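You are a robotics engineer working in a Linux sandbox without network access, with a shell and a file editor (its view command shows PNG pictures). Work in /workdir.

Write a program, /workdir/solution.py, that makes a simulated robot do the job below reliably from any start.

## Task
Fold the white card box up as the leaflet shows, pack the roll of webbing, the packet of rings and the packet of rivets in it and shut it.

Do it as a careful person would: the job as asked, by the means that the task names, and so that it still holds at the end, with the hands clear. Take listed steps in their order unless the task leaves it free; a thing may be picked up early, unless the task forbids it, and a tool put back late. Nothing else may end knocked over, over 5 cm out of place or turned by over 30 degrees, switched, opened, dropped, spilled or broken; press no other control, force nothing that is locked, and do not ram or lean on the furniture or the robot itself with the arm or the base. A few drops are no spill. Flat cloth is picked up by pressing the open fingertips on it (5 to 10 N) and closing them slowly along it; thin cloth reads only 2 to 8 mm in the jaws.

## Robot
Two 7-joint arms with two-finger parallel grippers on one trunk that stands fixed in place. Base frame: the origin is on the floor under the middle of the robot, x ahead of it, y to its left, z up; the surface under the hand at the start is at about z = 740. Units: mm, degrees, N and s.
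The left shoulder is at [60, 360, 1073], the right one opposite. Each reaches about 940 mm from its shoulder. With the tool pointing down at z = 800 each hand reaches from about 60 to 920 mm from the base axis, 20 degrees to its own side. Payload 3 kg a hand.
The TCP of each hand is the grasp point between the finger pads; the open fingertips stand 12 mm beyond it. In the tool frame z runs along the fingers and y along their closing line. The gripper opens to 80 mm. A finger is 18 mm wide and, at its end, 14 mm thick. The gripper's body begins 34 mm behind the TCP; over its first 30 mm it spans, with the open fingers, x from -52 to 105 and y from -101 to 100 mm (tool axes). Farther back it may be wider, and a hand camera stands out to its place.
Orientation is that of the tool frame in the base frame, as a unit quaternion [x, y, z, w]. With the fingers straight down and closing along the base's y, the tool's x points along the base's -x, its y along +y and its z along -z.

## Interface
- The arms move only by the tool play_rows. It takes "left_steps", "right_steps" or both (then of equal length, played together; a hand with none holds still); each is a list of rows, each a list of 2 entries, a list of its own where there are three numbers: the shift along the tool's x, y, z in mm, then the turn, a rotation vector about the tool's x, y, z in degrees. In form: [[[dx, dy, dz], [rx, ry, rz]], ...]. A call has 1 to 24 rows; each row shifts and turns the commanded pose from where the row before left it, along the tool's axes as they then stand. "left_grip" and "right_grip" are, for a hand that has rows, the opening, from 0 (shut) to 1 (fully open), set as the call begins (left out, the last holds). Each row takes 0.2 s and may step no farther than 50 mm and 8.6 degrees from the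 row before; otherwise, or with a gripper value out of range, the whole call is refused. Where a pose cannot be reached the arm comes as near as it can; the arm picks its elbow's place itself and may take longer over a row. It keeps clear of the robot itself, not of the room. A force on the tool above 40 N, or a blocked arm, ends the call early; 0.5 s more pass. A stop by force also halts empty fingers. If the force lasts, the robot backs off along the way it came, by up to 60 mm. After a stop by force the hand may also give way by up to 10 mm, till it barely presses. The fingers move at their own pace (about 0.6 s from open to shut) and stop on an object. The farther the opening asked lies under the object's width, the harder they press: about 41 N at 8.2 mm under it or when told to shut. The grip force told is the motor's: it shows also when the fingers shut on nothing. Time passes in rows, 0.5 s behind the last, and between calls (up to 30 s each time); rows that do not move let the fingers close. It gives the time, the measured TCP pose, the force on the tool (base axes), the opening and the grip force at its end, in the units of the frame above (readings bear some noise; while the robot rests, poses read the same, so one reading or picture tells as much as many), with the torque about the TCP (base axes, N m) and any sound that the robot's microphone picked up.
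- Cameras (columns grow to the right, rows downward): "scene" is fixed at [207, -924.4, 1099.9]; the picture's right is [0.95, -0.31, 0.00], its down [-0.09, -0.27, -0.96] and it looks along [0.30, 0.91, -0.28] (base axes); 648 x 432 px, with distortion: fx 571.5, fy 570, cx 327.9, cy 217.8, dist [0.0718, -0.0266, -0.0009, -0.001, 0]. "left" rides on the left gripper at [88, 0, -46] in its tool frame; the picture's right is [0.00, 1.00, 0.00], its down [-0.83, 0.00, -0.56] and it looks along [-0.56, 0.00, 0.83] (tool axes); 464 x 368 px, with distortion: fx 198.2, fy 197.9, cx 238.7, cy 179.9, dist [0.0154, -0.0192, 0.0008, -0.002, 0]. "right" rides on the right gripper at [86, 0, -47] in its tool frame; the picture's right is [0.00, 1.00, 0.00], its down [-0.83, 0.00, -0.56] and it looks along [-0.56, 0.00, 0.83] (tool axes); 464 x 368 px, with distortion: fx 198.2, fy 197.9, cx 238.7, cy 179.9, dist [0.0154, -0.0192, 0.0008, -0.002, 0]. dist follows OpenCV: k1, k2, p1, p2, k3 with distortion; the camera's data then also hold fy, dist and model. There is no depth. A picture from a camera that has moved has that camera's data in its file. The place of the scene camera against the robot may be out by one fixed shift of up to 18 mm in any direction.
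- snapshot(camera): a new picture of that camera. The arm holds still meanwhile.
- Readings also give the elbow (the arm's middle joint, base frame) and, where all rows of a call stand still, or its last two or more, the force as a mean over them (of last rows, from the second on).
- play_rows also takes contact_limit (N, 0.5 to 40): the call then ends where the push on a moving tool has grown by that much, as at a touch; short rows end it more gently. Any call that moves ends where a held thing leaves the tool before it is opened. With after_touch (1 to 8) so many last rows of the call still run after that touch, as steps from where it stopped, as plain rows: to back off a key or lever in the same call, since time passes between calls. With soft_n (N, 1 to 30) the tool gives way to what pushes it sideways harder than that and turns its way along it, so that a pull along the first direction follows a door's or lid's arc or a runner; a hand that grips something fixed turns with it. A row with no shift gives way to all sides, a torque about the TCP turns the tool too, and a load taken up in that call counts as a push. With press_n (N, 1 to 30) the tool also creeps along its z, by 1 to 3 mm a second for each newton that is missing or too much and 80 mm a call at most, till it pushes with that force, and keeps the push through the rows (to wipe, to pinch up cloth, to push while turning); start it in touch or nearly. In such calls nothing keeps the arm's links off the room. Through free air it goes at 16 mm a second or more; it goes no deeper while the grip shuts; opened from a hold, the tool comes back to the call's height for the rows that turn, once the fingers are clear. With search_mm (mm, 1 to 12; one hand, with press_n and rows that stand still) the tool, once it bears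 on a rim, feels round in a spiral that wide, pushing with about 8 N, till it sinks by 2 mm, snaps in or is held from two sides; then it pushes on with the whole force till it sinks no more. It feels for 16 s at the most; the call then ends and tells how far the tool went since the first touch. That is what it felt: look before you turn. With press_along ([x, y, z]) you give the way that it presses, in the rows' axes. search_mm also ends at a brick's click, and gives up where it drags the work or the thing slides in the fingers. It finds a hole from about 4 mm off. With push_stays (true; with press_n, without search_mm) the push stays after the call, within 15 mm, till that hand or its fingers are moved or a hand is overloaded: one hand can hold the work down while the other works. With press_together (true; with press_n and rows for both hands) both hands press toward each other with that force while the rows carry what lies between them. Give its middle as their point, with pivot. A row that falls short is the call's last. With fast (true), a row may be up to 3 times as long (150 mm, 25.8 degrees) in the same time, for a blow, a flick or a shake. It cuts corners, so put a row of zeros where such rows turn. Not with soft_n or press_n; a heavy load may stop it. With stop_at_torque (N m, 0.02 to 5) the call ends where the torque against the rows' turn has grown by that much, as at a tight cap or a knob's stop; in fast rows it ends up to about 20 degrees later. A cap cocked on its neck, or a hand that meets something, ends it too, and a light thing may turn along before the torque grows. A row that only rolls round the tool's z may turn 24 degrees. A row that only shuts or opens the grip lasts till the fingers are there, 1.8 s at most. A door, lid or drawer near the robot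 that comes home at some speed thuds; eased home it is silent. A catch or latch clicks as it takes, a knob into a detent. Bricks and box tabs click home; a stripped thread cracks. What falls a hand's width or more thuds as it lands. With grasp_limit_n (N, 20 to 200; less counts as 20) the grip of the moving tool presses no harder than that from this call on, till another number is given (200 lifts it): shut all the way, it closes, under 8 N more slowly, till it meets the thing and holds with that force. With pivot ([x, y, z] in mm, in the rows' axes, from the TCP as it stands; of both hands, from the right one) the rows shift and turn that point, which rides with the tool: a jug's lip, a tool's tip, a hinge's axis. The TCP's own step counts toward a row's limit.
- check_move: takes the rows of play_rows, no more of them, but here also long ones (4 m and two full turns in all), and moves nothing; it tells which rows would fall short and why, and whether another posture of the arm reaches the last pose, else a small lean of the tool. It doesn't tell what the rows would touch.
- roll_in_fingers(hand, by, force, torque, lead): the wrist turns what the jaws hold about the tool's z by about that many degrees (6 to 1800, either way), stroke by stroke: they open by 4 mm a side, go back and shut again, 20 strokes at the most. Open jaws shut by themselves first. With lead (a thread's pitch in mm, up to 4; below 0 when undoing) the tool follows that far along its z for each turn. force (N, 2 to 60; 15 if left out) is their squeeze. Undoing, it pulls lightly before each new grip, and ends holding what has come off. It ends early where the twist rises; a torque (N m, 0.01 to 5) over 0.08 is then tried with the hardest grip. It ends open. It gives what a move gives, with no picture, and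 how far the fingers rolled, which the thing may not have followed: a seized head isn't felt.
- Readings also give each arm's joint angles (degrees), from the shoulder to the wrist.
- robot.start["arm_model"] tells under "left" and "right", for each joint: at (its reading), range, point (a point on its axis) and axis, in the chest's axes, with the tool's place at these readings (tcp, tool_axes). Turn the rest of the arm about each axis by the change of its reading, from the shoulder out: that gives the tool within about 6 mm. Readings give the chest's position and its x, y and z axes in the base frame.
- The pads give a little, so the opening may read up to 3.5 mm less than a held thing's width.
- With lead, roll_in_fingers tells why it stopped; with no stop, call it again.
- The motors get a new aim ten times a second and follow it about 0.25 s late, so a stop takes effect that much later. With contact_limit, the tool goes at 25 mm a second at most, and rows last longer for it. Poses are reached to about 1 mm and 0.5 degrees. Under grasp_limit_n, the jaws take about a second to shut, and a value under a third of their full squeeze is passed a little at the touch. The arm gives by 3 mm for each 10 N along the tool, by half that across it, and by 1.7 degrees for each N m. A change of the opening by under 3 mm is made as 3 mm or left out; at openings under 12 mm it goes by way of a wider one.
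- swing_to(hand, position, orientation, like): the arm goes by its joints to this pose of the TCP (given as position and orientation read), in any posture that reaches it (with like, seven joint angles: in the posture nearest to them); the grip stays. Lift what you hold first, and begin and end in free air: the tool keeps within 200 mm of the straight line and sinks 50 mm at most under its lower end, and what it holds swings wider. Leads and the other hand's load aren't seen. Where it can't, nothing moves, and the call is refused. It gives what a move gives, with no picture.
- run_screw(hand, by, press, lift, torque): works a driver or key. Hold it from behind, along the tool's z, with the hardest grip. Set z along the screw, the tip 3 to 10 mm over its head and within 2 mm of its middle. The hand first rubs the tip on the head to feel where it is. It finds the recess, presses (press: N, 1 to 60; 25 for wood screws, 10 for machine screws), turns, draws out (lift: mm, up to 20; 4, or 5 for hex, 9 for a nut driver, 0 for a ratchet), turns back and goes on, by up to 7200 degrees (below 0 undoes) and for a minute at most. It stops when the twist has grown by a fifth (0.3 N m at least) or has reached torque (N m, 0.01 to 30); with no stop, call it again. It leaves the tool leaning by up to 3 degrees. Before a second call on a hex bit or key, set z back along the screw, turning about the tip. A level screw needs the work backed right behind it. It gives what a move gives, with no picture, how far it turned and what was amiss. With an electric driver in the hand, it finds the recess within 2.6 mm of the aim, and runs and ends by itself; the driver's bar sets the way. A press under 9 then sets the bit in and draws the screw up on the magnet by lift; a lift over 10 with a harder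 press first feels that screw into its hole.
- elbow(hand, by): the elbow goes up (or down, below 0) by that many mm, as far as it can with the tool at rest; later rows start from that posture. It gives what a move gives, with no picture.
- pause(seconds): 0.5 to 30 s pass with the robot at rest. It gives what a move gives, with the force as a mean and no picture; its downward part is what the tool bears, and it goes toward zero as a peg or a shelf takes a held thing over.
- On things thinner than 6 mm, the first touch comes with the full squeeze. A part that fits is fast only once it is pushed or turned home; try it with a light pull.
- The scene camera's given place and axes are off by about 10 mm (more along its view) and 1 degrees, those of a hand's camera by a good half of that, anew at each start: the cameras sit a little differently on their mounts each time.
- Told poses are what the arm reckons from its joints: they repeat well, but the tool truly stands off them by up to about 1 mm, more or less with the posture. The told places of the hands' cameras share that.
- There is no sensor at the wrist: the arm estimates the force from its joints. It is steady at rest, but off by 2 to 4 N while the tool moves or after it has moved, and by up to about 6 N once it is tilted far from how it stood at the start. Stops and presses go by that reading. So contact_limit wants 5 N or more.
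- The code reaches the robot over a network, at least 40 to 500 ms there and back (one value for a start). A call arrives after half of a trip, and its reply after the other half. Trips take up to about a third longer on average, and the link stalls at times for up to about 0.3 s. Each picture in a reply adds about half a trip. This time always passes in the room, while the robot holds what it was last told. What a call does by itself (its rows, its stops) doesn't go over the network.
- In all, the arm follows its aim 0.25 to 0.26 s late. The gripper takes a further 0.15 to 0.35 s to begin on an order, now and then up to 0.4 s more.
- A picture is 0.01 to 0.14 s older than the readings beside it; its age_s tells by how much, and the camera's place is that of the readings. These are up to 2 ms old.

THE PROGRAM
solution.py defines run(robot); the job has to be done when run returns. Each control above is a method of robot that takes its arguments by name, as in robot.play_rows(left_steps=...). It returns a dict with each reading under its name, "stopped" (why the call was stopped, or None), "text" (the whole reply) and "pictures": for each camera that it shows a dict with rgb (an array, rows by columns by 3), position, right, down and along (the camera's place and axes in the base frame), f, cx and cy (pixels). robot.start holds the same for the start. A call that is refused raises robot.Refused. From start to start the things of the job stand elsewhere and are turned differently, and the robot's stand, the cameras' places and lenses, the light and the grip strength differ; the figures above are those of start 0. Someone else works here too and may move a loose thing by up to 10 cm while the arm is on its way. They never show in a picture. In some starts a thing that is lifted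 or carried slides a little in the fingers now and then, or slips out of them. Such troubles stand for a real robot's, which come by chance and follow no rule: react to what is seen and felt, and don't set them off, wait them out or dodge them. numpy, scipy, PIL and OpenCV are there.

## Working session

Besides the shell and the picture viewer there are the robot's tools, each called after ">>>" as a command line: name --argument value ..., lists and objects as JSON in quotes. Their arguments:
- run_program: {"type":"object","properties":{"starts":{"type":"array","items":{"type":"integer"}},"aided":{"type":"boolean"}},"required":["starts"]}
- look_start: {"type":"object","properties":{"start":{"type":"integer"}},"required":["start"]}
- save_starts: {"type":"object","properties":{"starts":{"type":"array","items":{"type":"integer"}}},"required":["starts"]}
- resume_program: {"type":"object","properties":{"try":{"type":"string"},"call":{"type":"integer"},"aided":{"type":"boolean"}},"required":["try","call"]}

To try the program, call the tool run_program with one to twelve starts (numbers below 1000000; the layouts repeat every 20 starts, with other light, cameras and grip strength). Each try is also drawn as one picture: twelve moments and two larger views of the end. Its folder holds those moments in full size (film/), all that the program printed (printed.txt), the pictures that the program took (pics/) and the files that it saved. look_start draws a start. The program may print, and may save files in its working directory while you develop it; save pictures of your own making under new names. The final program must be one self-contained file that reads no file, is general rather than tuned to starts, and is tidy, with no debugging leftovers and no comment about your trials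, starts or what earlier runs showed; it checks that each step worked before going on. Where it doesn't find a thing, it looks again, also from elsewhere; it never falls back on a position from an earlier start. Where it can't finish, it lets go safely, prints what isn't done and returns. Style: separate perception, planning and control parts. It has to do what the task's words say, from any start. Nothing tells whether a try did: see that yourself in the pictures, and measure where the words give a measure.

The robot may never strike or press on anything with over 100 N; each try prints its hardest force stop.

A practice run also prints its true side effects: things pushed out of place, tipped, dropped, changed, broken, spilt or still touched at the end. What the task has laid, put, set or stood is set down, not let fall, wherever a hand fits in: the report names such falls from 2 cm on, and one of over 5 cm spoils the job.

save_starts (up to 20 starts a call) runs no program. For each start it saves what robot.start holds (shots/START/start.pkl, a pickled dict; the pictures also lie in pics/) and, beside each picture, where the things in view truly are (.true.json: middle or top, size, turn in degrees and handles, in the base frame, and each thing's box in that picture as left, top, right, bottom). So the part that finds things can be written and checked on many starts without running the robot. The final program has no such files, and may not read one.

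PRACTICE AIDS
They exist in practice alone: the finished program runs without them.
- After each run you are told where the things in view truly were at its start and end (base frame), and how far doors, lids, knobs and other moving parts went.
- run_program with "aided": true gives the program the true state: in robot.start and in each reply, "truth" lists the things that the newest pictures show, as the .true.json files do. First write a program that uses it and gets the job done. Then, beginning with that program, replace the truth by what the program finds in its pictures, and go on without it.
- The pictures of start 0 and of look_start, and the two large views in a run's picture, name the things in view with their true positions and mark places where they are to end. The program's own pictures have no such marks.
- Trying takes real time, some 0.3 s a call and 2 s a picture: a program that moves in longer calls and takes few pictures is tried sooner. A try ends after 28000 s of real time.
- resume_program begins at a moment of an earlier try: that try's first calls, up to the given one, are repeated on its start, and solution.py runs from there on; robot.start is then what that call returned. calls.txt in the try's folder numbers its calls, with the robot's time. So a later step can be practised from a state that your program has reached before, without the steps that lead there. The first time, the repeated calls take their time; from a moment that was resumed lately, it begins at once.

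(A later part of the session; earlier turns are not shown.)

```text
truly, parts that move: white card box right back ear turns from 90 (shut) to 0 (open) degrees: 0 at the start, -52.7 to 162.2 on the way, 89.4 at the end; white card box right lid wing turns from 90 (shut) to 0 (open) degrees: 0 at the start, 0 to 167.5 on the way, 92.8 at the end; white card box inner wall turns from 90 (shut) to 0 (open) degrees: -0 at the start, -0 to 128.1 on the way, 95.6 at the end; white card box wall top turns from 90 (shut) to 0 (open) degrees: -0 at the start, -0.4 to 85.5 on the way, 83.5 at the end; white card box back wall turns from 90 (shut) to 0 (open) degrees: -0 at the start, -0.2 to 90.5 on the way, 87.5 at the end; white card box lid turns from 90 (shut) to 0 (open) degrees: 0 at the start, -0.6 to 92.8 on the way, 92.6 at the end; white card box front wall turns from 90 (shut) to 0 (open) degrees: -0 at the start, -0.1 to 90.5 on the way, 89.5 at the end; white card box right side turns from 90 (shut) to 0 (open) degrees: 0 at the start, 0 to 153 on the way, 89.5 at the end
packing the packet of rivets: stopped in row 5 (left hand): the held thing left the tool; the commanded pose is now the measured one
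The box is folded, packed and shut.

start 103: the program ran to its end; ended at 1052 s after 488 calls; force stops 0; side effects: none; picture: runs/108_start103/film.png
truly, at the start (base frame, mm): white card box middle [465.0, -39.0, 741.0], turned 13.0 degrees; roll of webbing middle [454.0, -477.0, 750.0], turned -52.0 degrees; white card box inside top [465.0, -37.0, 743.0], turned 13.0 degrees; packet of rings middle [567.0, -290.0, 750.0], turned -40.0 degrees; packet of rivets middle [556.0, 406.0, 750.0], turned -83.0 degrees; white card box right back ear middle [555.0, 96.0, 741.0], turned to 0.0 degrees (shut 90.0, open 0.0); white card box right lid wing middle [520.0, 202.0, 741.0], turned to 0.0 degrees (shut 90.0, open 0.0); white card box inner wall middle [503.0, -204.0, 741.0], turned to -0.0 degrees (shut 90.0, open 0.0); white card box wall top middle [497.0, -177.0, 741.0], turned to -0.0 degrees (shut 90.0, open 0.0); white card box right side middle [580.0, -13.0, 741.0], turned to 0.0 degrees (shut 90.0, open 0.0); white card box front wall middle [491.0, -149.0, 741.0], turned to -0.0 degrees (shut 90.0, open 0.0); white card box back wall middle [440.0, 70.0, 741.0], turned to -0.0 degrees (shut 90.0, open 0.0); leaflet middle [851.0, 2.0, 873.0], turned -75.0 degrees; white card box left front ear middle [377.0, -175.0, 741.0], turned to -0.0 degrees (shut 90.0, open 0.0); white card box lid middle [416.0, 175.0, 741.0], turned to -0.0 degrees (shut 90.0, open 0.0); white card box right front ear middle [605.0, -123.0, 741.0], turned to -0.0 degrees (shut 90.0, open 0.0)
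truly, at the end (base frame, mm): white card box middle [478.0, -109.0, 741.0], turned -7.0 degrees; white card box inside top [478.0, -108.0, 743.0], turned -7.0 degrees; packet of rings middle [484.0, -58.0, 753.0], turned -7.0 degrees; packet of rivets middle [512.0, -137.0, 753.0], turned -7.0 degrees; white card box wall top middle [467.0, -192.0, 793.0], turned to 81.3 degrees (shut 90.0, open 0.0); white card box front wall middle [467.0, -196.0, 767.0], turned to 89.5 degrees (shut 90.0, open 0.0); white card box inner wall middle [468.0, -189.0, 768.0], turned to 97.8 degrees (shut 90.0, open 0.0); white card box lid flap middle [468.0, -184.0, 769.0], turned to 86.6 degrees (shut 90.0, open 0.0); white card box lid middle [479.0, -102.0, 791.0], turned to 93.2 degrees (shut 90.0, open 0.0); white card box right lid wing middle [563.0, -116.0, 772.0], turned to 93.8 degrees (shut 90.0, open 0.0); white card box right side middle [569.0, -121.0, 767.0], turned to 89.6 degrees (shut 90.0, open 0.0); white card box left lid wing middle [393.0, -95.0, 772.0], turned to 94.3 degrees (shut 90.0, open 0.0); white card box left side middle [387.0, -98.0, 767.0], turned to 89.7 degrees (shut 90.0, open 0.0); suitcase wheel middle [550.0, -645.0, 746.0], turned -90.0 degrees; axle pin middle [460.0, -670.0, 766.0], turned -90.0 degrees; white card box right back ear middle [551.0, -34.0, 767.0], turned to 89.4 degrees (shut 90.0, open 0.0)
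truly, parts that move: white card box right back ear turns from 90 (shut) to 0 (open) degrees: 0 at the start, -52.8 to 162.2 on the way, 89.4 at the end; white card box right lid wing turns from 90 (shut) to 0 (open) degrees: 0 at the start, 0 to 169.2 on the way, 93.8 at the end; white card box inner wall turns from 90 (shut) to 0 (open) degrees: -0 at the start, -0 to 123.2 on the way, 97.8 at the end; white card box wall top turns from 90 (shut) to 0 (open) degrees: -0 at the start, -0.4 to 81.9 on the way, 81.3 at the end; white card box right side turns from 90 (shut) to 0 (open) degrees: 0 at the start, 0 to 153 on the way, 89.6 at the end; white card box front wall turns from 90 (shut) to 0 (open) degrees: -0 at the start, -0.1 to 90.6 on the way, 89.5 at the end; white card box back wall turns from 90 (shut) to 0 (open) degrees: -0 at the start, -0.3 to 90.5 on the way, 87.6 at the end; white card box left front ear turns from 90 (shut) to 0 (open) degrees: -0 at the start, -46.1 to 165.7 on the way, 89.6 at the end
The box is folded, packed and shut.

start 104: the program ran to its end; ended at 1049 s after 511 calls; force stops 0; side effects: none; picture: runs/108_start104/film.png
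truly, at the start (base frame, mm): white card box middle [475.0, 110.0, 741.0], turned 157.0 degrees; roll of webbing middle [356.0, -367.0, 750.0], turned 50.0 degrees; white card box inside top [474.0, 108.0, 743.0], turned 157.0 degrees; packet of rings middle [470.0, -269.0, 750.0], turned 89.0 degrees; packet of rivets middle [663.0, 385.0, 750.0], turned 170.0 degrees; white card box left lid wing middle [487.0, -137.0, 741.0], turned to 0.0 degrees (shut 90.0, open 0.0); white card box left back ear middle [539.0, -39.0, 741.0], turned to 0.0 degrees (shut 90.0, open 0.0); white card box lid middle [390.0, -93.0, 741.0], turned to 0.0 degrees (shut 90.0, open 0.0); white card box left front ear middle [626.0, 168.0, 741.0], turned to -0.0 degrees (shut 90.0, open 0.0); white card box lid flap middle [350.0, -187.0, 741.0], turned to 0.0 degrees (shut 90.0, open 0.0); white card box back wall middle [431.0, 6.0, 741.0], turned to -0.0 degrees (shut 90.0, open 0.0); white card box inner wall middle [541.0, 266.0, 741.0], turned to -0.0 degrees (shut 90.0, open 0.0); white card box wall top middle [530.0, 240.0, 741.0], turned to -0.0 degrees (shut 90.0, open 0.0); white card box front wall middle [518.0, 213.0, 741.0], turned to -0.0 degrees (shut 90.0, open 0.0); white card box left side middle [583.0, 64.0, 741.0], turned to 0.0 degrees (shut 90.0, open 0.0); white card box right lid wing middle [290.0, -54.0, 741.0], turned to 0.0 degrees (shut 90.0, open 0.0)
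truly, at the end (base frame, mm): white card box wall top middle [443.0, 191.0, 793.0], turned to 81.0 degrees (shut 90.0, open 0.0); white card box front wall middle [443.0, 194.0, 767.0], turned to 89.5 degrees (shut 90.0, open 0.0); white card box lid flap middle [445.0, 182.0, 773.0], turned to 87.7 degrees (shut 90.0, open 0.0); white card box inner wall middle [444.0, 187.0, 768.0], turned to 98.1 degrees (shut 90.0, open 0.0); white card box lid middle [462.0, 102.0, 793.0], turned to 91.9 degrees (shut 90.0, open 0.0); white card box left lid wing middle [545.0, 123.0, 774.0], turned to 94.6 degrees (shut 90.0, open 0.0); white card box left side middle [550.0, 128.0, 767.0], turned to 89.5 degrees (shut 90.0, open 0.0); white card box right lid wing middle [378.0, 88.0, 774.0], turned to 94.3 degrees (shut 90.0, open 0.0); white card box right side middle [371.0, 90.0, 767.0], turned to 89.6 degrees (shut 90.0, open 0.0); white card box back wall middle [479.0, 23.0, 767.0], turned to 87.5 degrees (shut 90.0, open 0.0); suitcase wheel middle [500.0, -695.0, 746.0], turned -90.0 degrees; suitcase wheel middle [595.0, -695.0, 746.0], turned -90.0 degrees; axle pin middle [410.0, -720.0, 766.0], turned -90.0 degrees; calculator middle [870.0, 400.0, 750.0], turned -98.0 degrees
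truly, parts that move: white card box left lid wing turns from 90 (shut) to 0 (open) degrees: 0 at the start, 0 to 171.3 on the way, 94.6 at the end; white card box left back ear turns from 90 (shut) to 0 (open) degrees: 0 at the start, -53.6 to 162.6 on the way, 89.4 at the end; white card box lid turns from 90 (shut) to 0 (open) degrees: 0 at the start, -0.6 to 91.9 on the way, 91.9 at the end; white card box left front ear turns from 90 (shut) to 0 (open) degrees: -0 at the start, -47.3 to 163 on the way, 89.6 at the end; white card box lid flap turns from 90 (shut) to 0 (open) degrees: 0 at the start, 0 to 145.8 on the way, 87.7 at the end; white card box back wall turns from 90 (shut) to 0 (open) degrees: -0 at the start, -0.3 to 90.5 on the way, 87.5 at the end; white card box inner wall turns from 90 (shut) to 0 (open) degrees: -0 at the start, -0 to 125.2 on the way, 98.1 at the end; white card box wall top turns from 90 (shut) to 0 (open) degrees: -0 at the start, -0.5 to 84.6 on the way, 81 at the end
The box is folded, packed and shut.

start 105: the program ran to its end; ended at 1269 s after 671 calls; force stops 0; side effects: none; picture: runs/108_start105/film.png
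truly, at the start (base frame, mm): white card box middle [440.0, -10.0, 741.0], turned 12.0 degrees; roll of webbing middle [361.0, -285.0, 750.0], turned 133.0 degrees; white card box inside top [440.0, -9.0, 743.0], turned 12.0 degrees; packet of rings middle [471.0, -335.0, 750.0], turned -102.0 degrees; packet of rivets middle [575.0, 432.0, 750.0], turned 141.0 degrees; leaflet middle [742.0, 150.0, 873.0], turned -101.0 degrees; white card box right lid wing middle [497.0, 230.0, 741.0], turned to 0.0 degrees (shut 90.0, open 0.0); white card box right back ear middle [531.0, 124.0, 741.0], turned to 0.0 degrees (shut 90.0, open 0.0); white card box inner wall middle [477.0, -176.0, 741.0], turned to -0.0 degrees (shut 90.0, open 0.0); white card box wall top middle [470.0, -148.0, 741.0], turned to -0.0 degrees (shut 90.0, open 0.0); white card box front wall middle [464.0, -120.0, 741.0], turned to -0.0 degrees (shut 90.0, open 0.0); white card box left front ear middle [350.0, -145.0, 741.0], turned to -0.0 degrees (shut 90.0, open 0.0); white card box lid middle [393.0, 204.0, 741.0], turned to 0.0 degrees (shut 90.0, open 0.0); white card box right side middle [555.0, 15.0, 741.0], turned to 0.0 degrees (shut 90.0, open 0.0); white card box right front ear middle [579.0, -95.0, 741.0], turned to -0.0 degrees (shut 90.0, open 0.0); white card box back wall middle [416.0, 99.0, 741.0], turned to -0.0 degrees (shut 90.0, open 0.0)
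truly, at the end (base frame, mm): white card box middle [405.0, -109.0, 741.0], turned -10.0 degrees; white card box inside top [405.0, -107.0, 743.0], turned -10.0 degrees; packet of rings middle [414.0, -57.0, 753.0], turned 170.0 degrees; packet of rivets middle [440.0, -138.0, 753.0], turned 169.0 degrees; white card box wall top middle [390.0, -191.0, 793.0], turned to 80.1 degrees (shut 90.0, open 0.0); white card box front wall middle [390.0, -194.0, 767.0], turned to 89.5 degrees (shut 90.0, open 0.0); white card box inner wall middle [391.0, -187.0, 769.0], turned to 99.0 degrees (shut 90.0, open 0.0); white card box lid flap middle [392.0, -183.0, 770.0], turned to 87.0 degrees (shut 90.0, open 0.0); white card box right side middle [495.0, -125.0, 767.0], turned to 89.5 degrees (shut 90.0, open 0.0); white card box right lid wing middle [490.0, -120.0, 772.0], turned to 94.1 degrees (shut 90.0, open 0.0); white card box lid middle [406.0, -102.0, 792.0], turned to 92.8 degrees (shut 90.0, open 0.0); suitcase wheel middle [450.0, -645.0, 746.0], turned -90.0 degrees; leaflet middle [742.0, 150.0, 873.0], turned -101.0 degrees; suitcase wheel middle [545.0, -645.0, 746.0], turned -90.0 degrees; white card box left lid wing middle [320.0, -90.0, 772.0], turned to 91.7 degrees (shut 90.0, open 0.0); white card box left side middle [315.0, -93.0, 767.0], turned to 89.8 degrees (shut 90.0, open 0.0)
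truly, parts that move: white card box right lid wing turns from 90 (shut) to 0 (open) degrees: 0 at the start, 0 to 170 on the way, 94.1 at the end; white card box right back ear turns from 90 (shut) to 0 (open) degrees: 0 at the start, -53.7 to 165.7 on the way, 89.4 at the end; white card box inner wall turns from 90 (shut) to 0 (open) degrees: -0 at the start, -0 to 130.8 on the way, 99 at the end; white card box wall top turns from 90 (shut) to 0 (open) degrees: -0 at the start, -0.5 to 81.6 on the way, 80.1 at the end; white card box front wall turns from 90 (shut) to 0 (open) degrees: -0 at the start, -0.1 to 90.6 on the way, 89.5 at the end; white card box left front ear turns from 90 (shut) to 0 (open) degrees: -0 at the start, -46.5 to 164 on the way, 89.6 at the end; white card box lid turns from 90 (shut) to 0 (open) degrees: 0 at the start, -0.9 to 92.8 on the way, 92.8 at the end; white card box right side turns from 90 (shut) to 0 (open) degrees: 0 at the start, 0 to 153.3 on the way, 89.5 at the end
packing the packet of rivets: stopped in row 20 (left hand): the held thing left the tool; the commanded pose is now the measured one
packing the packet of rivets: the fingers came down on something beside the packet of rivets
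packing the packet of rivets: the box seems to have moved
packing the packet of rivets: the box seems to have moved
The box is folded, packed and shut.

start 106: the program ran to its end; ended at 1234 s after 576 calls; force stops 3, the hardest at 40 N; side effects: none; picture: runs/108_start106/film.png
truly, at the start (base frame, mm): white card box middle [396.0, -14.0, 741.0], turned -25.0 degrees; roll of webbing middle [352.0, -341.0, 750.0], turned -60.0 degrees; white card box inside top [396.0, -12.0, 743.0], turned -25.0 degrees; packet of rings middle [508.0, -335.0, 750.0], turned -51.0 degrees; packet of rivets middle [310.0, 304.0, 750.0], turned -151.0 degrees; leaflet middle [738.0, 109.0, 873.0], turned -86.0 degrees; white card box right front ear middle [453.0, -165.0, 741.0], turned to -0.0 degrees (shut 90.0, open 0.0); white card box right lid wing middle [587.0, 142.0, 741.0], turned to 0.0 degrees (shut 90.0, open 0.0); white card box right back ear middle [549.0, 37.0, 741.0], turned to 0.0 degrees (shut 90.0, open 0.0); white card box right side middle [501.0, -64.0, 741.0], turned to 0.0 degrees (shut 90.0, open 0.0); white card box lid flap middle [533.0, 277.0, 741.0], turned to 0.0 degrees (shut 90.0, open 0.0); white card box lid middle [489.0, 184.0, 741.0], turned to 0.0 degrees (shut 90.0, open 0.0); white card box inner wall middle [323.0, -167.0, 741.0], turned to -0.0 degrees (shut 90.0, open 0.0); white card box wall top middle [335.0, -141.0, 741.0], turned to -0.0 degrees (shut 90.0, open 0.0); white card box front wall middle [348.0, -115.0, 741.0], turned to -0.0 degrees (shut 90.0, open 0.0); white card box back wall middle [444.0, 88.0, 741.0], turned to -0.0 degrees (shut 90.0, open 0.0)
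truly, at the end (base frame, mm): white card box middle [423.0, -108.0, 741.0], turned -6.0 degrees; white card box inside top [423.0, -106.0, 743.0], turned -6.0 degrees; packet of rings middle [429.0, -57.0, 753.0], turned -7.0 degrees; packet of rivets middle [457.0, -134.0, 753.0], turned 174.0 degrees; white card box wall top middle [414.0, -191.0, 793.0], turned to 84.7 degrees (shut 90.0, open 0.0); white card box front wall middle [413.0, -194.0, 767.0], turned to 89.5 degrees (shut 90.0, open 0.0); white card box inner wall middle [414.0, -187.0, 768.0], turned to 94.4 degrees (shut 90.0, open 0.0); white card box lid flap middle [414.0, -183.0, 771.0], turned to 87.2 degrees (shut 90.0, open 0.0); white card box right lid wing middle [509.0, -114.0, 773.0], turned to 91.8 degrees (shut 90.0, open 0.0); white card box right side middle [514.0, -118.0, 767.0], turned to 89.5 degrees (shut 90.0, open 0.0); white card box lid middle [424.0, -101.0, 792.0], turned to 92.5 degrees (shut 90.0, open 0.0); white card box left lid wing middle [338.0, -95.0, 773.0], turned to 92.5 degrees (shut 90.0, open 0.0); suitcase wheel middle [450.0, -645.0, 746.0], turned -90.0 degrees; white card box left side middle [332.0, -98.0, 767.0], turned to 89.5 degrees (shut 90.0, open 0.0); suitcase wheel middle [545.0, -645.0, 746.0], turned -90.0 degrees; white card box right back ear middle [495.0, -32.0, 767.0], turned to 89.4 degrees (shut 90.0, open 0.0)
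truly, parts that move: white card box right front ear turns from 90 (shut) to 0 (open) degrees: -0 at the start, -47 to 164.9 on the way, 89.6 at the end; white card box right lid wing turns from 90 (shut) to 0 (open) degrees: 0 at the start, 0 to 166.8 on the way, 91.8 at the end; white card box right back ear turns from 90 (shut) to 0 (open) degrees: 0 at the start, -54 to 163.6 on the way, 89.4 at the end; white card box right side turns from 90 (shut) to 0 (open) degrees: 0 at the start, 0 to 153.4 on the way, 89.5 at the end; white card box lid flap turns from 90 (shut) to 0 (open) degrees: 0 at the start, 0 to 145.6 on the way, 87.2 at the end; white card box lid turns from 90 (shut) to 0 (open) degrees: 0 at the start, -0.6 to 92.7 on the way, 92.5 at the end; white card box inner wall turns from 90 (shut) to 0 (open) degrees: -0 at the start, -0 to 126.5 on the way, 94.4 at the end; white card box wall top turns from 90 (shut) to 0 (open) degrees: -0 at the start, -0.9 to 86.3 on the way, 84.7 at the end
folding the near side: stopped in row 3 (right hand): the force on the tool passed its limit at 40 N (the readings are from after the stop); the commanded pose is now the measured one
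The box is folded, packed and shut.

start 107: the program ran to its end; ended at 1148 s after 546 calls; force stops 1, the hardest at 40 N; side effects: none; picture: runs/108_start107/film.png
truly, at the start (base frame, mm): white card box middle [582.0, -99.0, 741.0], turned 151.0 degrees; roll of webbing middle [551.0, -554.0, 750.0], turned 112.0 degrees; white card box inside top [581.0, -100.0, 743.0], turned 151.0 degrees; packet of rings middle [828.0, -369.0, 750.0], turned 88.0 degrees; packet of rivets middle [477.0, 284.0, 750.0], turned -169.0 degrees; white card box right front ear middle [534.0, 56.0, 741.0], turned to -0.0 degrees (shut 90.0, open 0.0); white card box right side middle [479.0, -42.0, 741.0], turned to 0.0 degrees (shut 90.0, open 0.0); white card box lid flap middle [428.0, -381.0, 741.0], turned to 0.0 degrees (shut 90.0, open 0.0); white card box lid middle [477.0, -291.0, 741.0], turned to 0.0 degrees (shut 90.0, open 0.0); white card box front wall middle [636.0, 0.0, 741.0], turned to -0.0 degrees (shut 90.0, open 0.0); white card box wall top middle [650.0, 25.0, 741.0], turned to -0.0 degrees (shut 90.0, open 0.0); white card box right lid wing middle [381.0, -243.0, 741.0], turned to 0.0 degrees (shut 90.0, open 0.0); white card box inner wall middle [664.0, 50.0, 741.0], turned to -0.0 degrees (shut 90.0, open 0.0); white card box left lid wing middle [569.0, -345.0, 741.0], turned to 0.0 degrees (shut 90.0, open 0.0); white card box right back ear middle [426.0, -141.0, 741.0], turned to 0.0 degrees (shut 90.0, open 0.0); white card box back wall middle [528.0, -197.0, 741.0], turned to -0.0 degrees (shut 90.0, open 0.0)
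truly, at the end (base frame, mm): white card box inside top [545.0, 108.0, 743.0], turned -168.0 degrees; white card box wall top middle [528.0, 191.0, 793.0], turned to 81.1 degrees (shut 90.0, open 0.0); white card box front wall middle [527.0, 194.0, 767.0], turned to 89.5 degrees (shut 90.0, open 0.0); white card box lid flap middle [529.0, 183.0, 773.0], turned to 87.7 degrees (shut 90.0, open 0.0); white card box inner wall middle [528.0, 187.0, 768.0], turned to 98.0 degrees (shut 90.0, open 0.0); white card box lid middle [546.0, 102.0, 793.0], turned to 91.9 degrees (shut 90.0, open 0.0); white card box right lid wing middle [462.0, 88.0, 774.0], turned to 94.2 degrees (shut 90.0, open 0.0); white card box right side middle [455.0, 90.0, 767.0], turned to 89.5 degrees (shut 90.0, open 0.0); white card box left lid wing middle [630.0, 123.0, 774.0], turned to 93.5 degrees (shut 90.0, open 0.0); white card box left side middle [635.0, 128.0, 767.0], turned to 89.5 degrees (shut 90.0, open 0.0); white card box back wall middle [563.0, 23.0, 767.0], turned to 87.5 degrees (shut 90.0, open 0.0); suitcase wheel middle [600.0, -695.0, 746.0], turned -90.0 degrees; axle pin middle [510.0, -720.0, 766.0], turned -90.0 degrees; suitcase wheel middle [695.0, -695.0, 746.0], turned -90.0 degrees
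truly, parts that move: white card box right front ear turns from 90 (shut) to 0 (open) degrees: -0 at the start, -47.7 to 164.6 on the way, 89.6 at the end; white card box right side turns from 90 (shut) to 0 (open) degrees: 0 at the start, 0 to 153.6 on the way, 89.5 at the end; white card box lid flap turns from 90 (shut) to 0 (open) degrees: 0 at the start, 0 to 144.9 on the way, 87.7 at the end; white card box lid turns from 90 (shut) to 0 (open) degrees: 0 at the start, -0.7 to 91.9 on the way, 91.9 at the end; white card box front wall turns from 90 (shut) to 0 (open) degrees: -0 at the start, -0.1 to 90.5 on the way, 89.5 at the end; white card box wall top turns from 90 (shut) to 0 (open) degrees: -0 at the start, -0.4 to 82.5 on the way, 81.1 at the end; white card box right lid wing turns from 90 (shut) to 0 (open) degrees: 0 at the start, 0 to 169.1 on the way, 94.2 at the end; white card box inner wall turns from 90 (shut) to 0 (open) degrees: -0 at the start, -0 to 128.6 on the way, 98 at the end
folding the near side: the near side slipped off the finger
folding the near side: the near side slipped off the finger
The box is folded, packed and shut.

start 108: the program ran to its end; ended at 1158 s after 512 calls; force stops 0; side effects: none; picture: runs/108_start108/film.png
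truly, at the start (base frame, mm): white card box middle [527.0, 5.0, 741.0], turned -19.0 degrees; roll of webbing middle [697.0, -321.0, 750.0], turned -58.0 degrees; white card box inside top [528.0, 7.0, 743.0], turned -19.0 degrees; packet of rings middle [611.0, -428.0, 750.0], turned -79.0 degrees; packet of rivets middle [595.0, 432.0, 750.0], turned 56.0 degrees; white card box inner wall middle [472.0, -155.0, 741.0], turned to -0.0 degrees (shut 90.0, open 0.0); white card box lid middle [599.0, 213.0, 741.0], turned to 0.0 degrees (shut 90.0, open 0.0); white card box left lid wing middle [499.0, 251.0, 741.0], turned to 0.0 degrees (shut 90.0, open 0.0); white card box back wall middle [564.0, 111.0, 741.0], turned to -0.0 degrees (shut 90.0, open 0.0); white card box wall top middle [481.0, -128.0, 741.0], turned to -0.0 degrees (shut 90.0, open 0.0); white card box left back ear middle [453.0, 149.0, 741.0], turned to 0.0 degrees (shut 90.0, open 0.0); white card box right front ear middle [601.0, -139.0, 741.0], turned to -0.0 degrees (shut 90.0, open 0.0); white card box lid flap middle [633.0, 309.0, 741.0], turned to 0.0 degrees (shut 90.0, open 0.0); white card box front wall middle [490.0, -101.0, 741.0], turned to -0.0 degrees (shut 90.0, open 0.0); white card box right lid wing middle [701.0, 181.0, 741.0], turned to 0.0 degrees (shut 90.0, open 0.0); white card box right back ear middle [675.0, 73.0, 741.0], turned to 0.0 degrees (shut 90.0, open 0.0)
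truly, at the end (base frame, mm): white card box middle [535.0, -111.0, 741.0], turned -13.0 degrees; packet of rings middle [545.0, -60.0, 753.0], turned 167.0 degrees; packet of rivets middle [568.0, -140.0, 753.0], turned -13.0 degrees; white card box wall top middle [517.0, -193.0, 793.0], turned to 81.8 degrees (shut 90.0, open 0.0); white card box front wall middle [516.0, -196.0, 767.0], turned to 89.5 degrees (shut 90.0, open 0.0); white card box inner wall middle [517.0, -189.0, 768.0], turned to 97.3 degrees (shut 90.0, open 0.0); white card box lid flap middle [518.0, -184.0, 773.0], turned to 87.6 degrees (shut 90.0, open 0.0); white card box lid middle [537.0, -104.0, 793.0], turned to 92.0 degrees (shut 90.0, open 0.0); white card box right lid wing middle [619.0, -127.0, 773.0], turned to 94.5 degrees (shut 90.0, open 0.0); white card box left lid wing middle [453.0, -89.0, 773.0], turned to 94.7 degrees (shut 90.0, open 0.0); white card box right side middle [625.0, -132.0, 767.0], turned to 89.5 degrees (shut 90.0, open 0.0); white card box left side middle [446.0, -91.0, 767.0], turned to 89.7 degrees (shut 90.0, open 0.0); white card box back wall middle [555.0, -26.0, 767.0], turned to 87.5 degrees (shut 90.0, open 0.0); white card box right back ear middle [615.0, -44.0, 767.0], turned to 89.4 degrees (shut 90.0, open 0.0); white card box left back ear middle [492.0, -16.0, 767.0], turned to 89.4 degrees (shut 90.0, open 0.0); suitcase wheel middle [600.0, -695.0, 746.0], turned -90.0 degrees
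truly, parts that move: white card box inner wall turns from 90 (shut) to 0 (open) degrees: -0 at the start, -0 to 132 on the way, 97.3 at the end; white card box lid turns from 90 (shut) to 0 (open) degrees: 0 at the start, -0.8 to 92.3 on the way, 92 at the end; white card box left lid wing turns from 90 (shut) to 0 (open) degrees: 0 at the start, 0 to 168.2 on the way, 94.7 at the end; white card box back wall turns from 90 (shut) to 0 (open) degrees: -0 at the start, -0.6 to 90.5 on the way, 87.5 at the end; white card box wall top turns from 90 (shut) to 0 (open) degrees: -0 at the start, -0.3 to 83.9 on the way, 81.8 at the end; white card box left back ear turns from 90 (shut) to 0 (open) degrees: 0 at the start, -48.5 to 164.6 on the way, 89.4 at the end; white card box right front ear turns from 90 (shut) to 0 (open) degrees: -0 at the start, -47 to 165.9 on the way, 89.6 at the end; white card box lid flap turns from 90 (shut) to 0 (open) degrees: 0 at the start, 0 to 145.7 on the way, 87.6 at the end
The box is folded, packed and shut.

start 109: the program ran to its end; ended at 1157 s after 566 calls; force stops 0; side effects: none; picture: runs/108_start109/film.png
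truly, at the start (base frame, mm): white card box middle [450.0, -105.0, 741.0], turned 10.0 degrees; roll of webbing middle [370.0, -407.0, 750.0], turned -75.0 degrees; white card box inside top [450.0, -103.0, 743.0], turned 10.0 degrees; packet of rings middle [594.0, -337.0, 750.0], turned 15.0 degrees; packet of rivets middle [372.0, 300.0, 750.0], turned -141.0 degrees; leaflet middle [755.0, -32.0, 873.0], turned -102.0 degrees; white card box right lid wing middle [518.0, 133.0, 741.0], turned to 0.0 degrees (shut 90.0, open 0.0); white card box right back ear middle [547.0, 25.0, 741.0], turned to 0.0 degrees (shut 90.0, open 0.0); white card box inner wall middle [478.0, -272.0, 741.0], turned to -0.0 degrees (shut 90.0, open 0.0); white card box wall top middle [474.0, -244.0, 741.0], turned to -0.0 degrees (shut 90.0, open 0.0); white card box left front ear middle [353.0, -235.0, 741.0], turned to -0.0 degrees (shut 90.0, open 0.0); white card box front wall middle [469.0, -215.0, 741.0], turned to -0.0 degrees (shut 90.0, open 0.0); white card box lid middle [413.0, 112.0, 741.0], turned to 0.0 degrees (shut 90.0, open 0.0); white card box right side middle [565.0, -85.0, 741.0], turned to 0.0 degrees (shut 90.0, open 0.0); white card box back wall middle [431.0, 6.0, 741.0], turned to -0.0 degrees (shut 90.0, open 0.0); white card box lid flap middle [396.0, 213.0, 741.0], turned to 0.0 degrees (shut 90.0, open 0.0)
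truly, at the end (base frame, mm): white card box middle [446.0, -110.0, 741.0], turned -12.0 degrees; white card box inside top [446.0, -108.0, 743.0], turned -12.0 degrees; packet of rings middle [457.0, -56.0, 753.0], turned -12.0 degrees; packet of rivets middle [478.0, -138.0, 753.0], turned 168.0 degrees; white card box wall top middle [428.0, -191.0, 793.0], turned to 85.7 degrees (shut 90.0, open 0.0); white card box front wall middle [428.0, -194.0, 767.0], turned to 89.5 degrees (shut 90.0, open 0.0); white card box lid flap middle [430.0, -183.0, 772.0], turned to 87.5 degrees (shut 90.0, open 0.0); white card box inner wall middle [429.0, -187.0, 768.0], turned to 93.5 degrees (shut 90.0, open 0.0); white card box right lid wing middle [530.0, -124.0, 773.0], turned to 93.8 degrees (shut 90.0, open 0.0); white card box right side middle [536.0, -129.0, 767.0], turned to 89.5 degrees (shut 90.0, open 0.0); white card box lid middle [447.0, -103.0, 793.0], turned to 92.2 degrees (shut 90.0, open 0.0); white card box left lid wing middle [363.0, -88.0, 773.0], turned to 94.4 degrees (shut 90.0, open 0.0); white card box left side middle [356.0, -90.0, 767.0], turned to 89.6 degrees (shut 90.0, open 0.0); white card box right back ear middle [525.0, -41.0, 767.0], turned to 89.4 degrees (shut 90.0, open 0.0); white card box back wall middle [464.0, -24.0, 767.0], turned to 87.5 degrees (shut 90.0, open 0.0); white card box left back ear middle [402.0, -15.0, 767.0], turned to 89.4 degrees (shut 90.0, open 0.0)
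truly, parts that move: white card box right lid wing turns from 90 (shut) to 0 (open) degrees: 0 at the start, 0 to 168.6 on the way, 93.8 at the end; white card box right back ear turns from 90 (shut) to 0 (open) degrees: 0 at the start, -53.7 to 165.5 on the way, 89.4 at the end; white card box inner wall turns from 90 (shut) to 0 (open) degrees: -0 at the start, -0 to 122.9 on the way, 93.5 at the end; white card box wall top turns from 90 (shut) to 0 (open) degrees: -0 at the start, -0.4 to 86.9 on the way, 85.7 at the end; white card box left front ear turns from 90 (shut) to 0 (open) degrees: -0 at the start, -46.4 to 164.9 on the way, 89.6 at the end; white card box front wall turns from 90 (shut) to 0 (open) degrees: -0 at the start, -0.1 to 90.6 on the way, 89.5 at the end; white card box lid turns from 90 (shut) to 0 (open) degrees: 0 at the start, -0.7 to 92.2 on the way, 92.2 at the end; white card box right side turns from 90 (shut) to 0 (open) degrees: 0 at the start, 0 to 153.3 on the way, 89.5 at the end
folding the near side: stopped in row 1 (left hand): the arm was blocked (hand on something outside); the commanded pose is now the measured one
The box is folded, packed and shut.
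```

```bash
cd /workdir; ls runs | tail -15; ls runs/108_start100; ls runs/108_start100/pics | tail -20
```

```text
103_start9
104_start6
105_start13
106_start5
107_start4
108_start100
108_start101
108_start102
108_start103
108_start104
108_start105
108_start106
108_start107
108_start108
108_start109
calls.txt
film
film.png
pics
printed.txt
solution.py
466_right.json
466_right.png
472_right.json
472_right.png
480_left.json
480_left.png
487_left.json
487_left.png
492_left.json
492_left.png
503_right.json
503_right.png
507_left.json
507_left.png
525_right.json
525_right.png
554_right.json
554_right.png
558_right.json
558_right.png
```

```bash
cd /workdir; cmp solution.py dev/final_0100.py && echo same; wc -l src/*; cat src/g_run*
```

```text
same
  150 src/a_base.py
  129 src/b_model.py
  395 src/c_percept.py
  542 src/d_plan.py
  243 src/e_control.py
  595 src/f_job.py
   36 src/g_run.py
 2090 total


def steps(job):
    """The job in order.  Before each step the box is brought to the place for that work, unless it lies there."""
    def at(station, action, *arguments):
        return lambda: (job.settle(job.stations[station]), action(*arguments))

    return [
        ("finding the box", job.find_work),
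        ("drawing the box within reach", job.draw_in_blank),
        ("folding the near side", job.fold_first_side),
        ("folding the far side", at(FAR_TRAY_WORK, job.fold, FAR_SIDE)),
        *((f"turning the {ear_name(sign, end)} in", at(station, job.fold_ear, sign, end))
          for sign, station in ((FAR, FAR_TRAY_WORK), (NEAR, NEAR_WORK)) for end in (FRONT, BACK)),
        ("locking the front wall", at(NEAR_WORK, job.fold_front)),
        ("folding the far wing", at(FAR_WING_WORK, job.fold, FAR_WING)),
        ("folding the near wing", at(NEAR_WORK, job.fold, NEAR_WING)),
        ("folding the flap", at(NEAR_WORK, job.fold, FLAP)),
        *((f"packing the {goods.name}", at(NEAR_WORK, job.pack, goods)) for goods in GOODS),
        ("checking the packing", job.check_packing),
        ("shutting the lid", at(NEAR_WORK, job.shut)),
    ]


def run(robot):
    job = Job(robot)
    plan = steps(job)
    for number, (_, action) in enumerate(plan):
        try:
            action()
        except (GiveUp, Trouble) as failure:
            print(f"Gave up: {failure}.  Not done: {', '.join(name for name, _ in plan[number:])}.")
            break
    else:
        print("The box is folded, packed and shut.")
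    job.withdraw()
```

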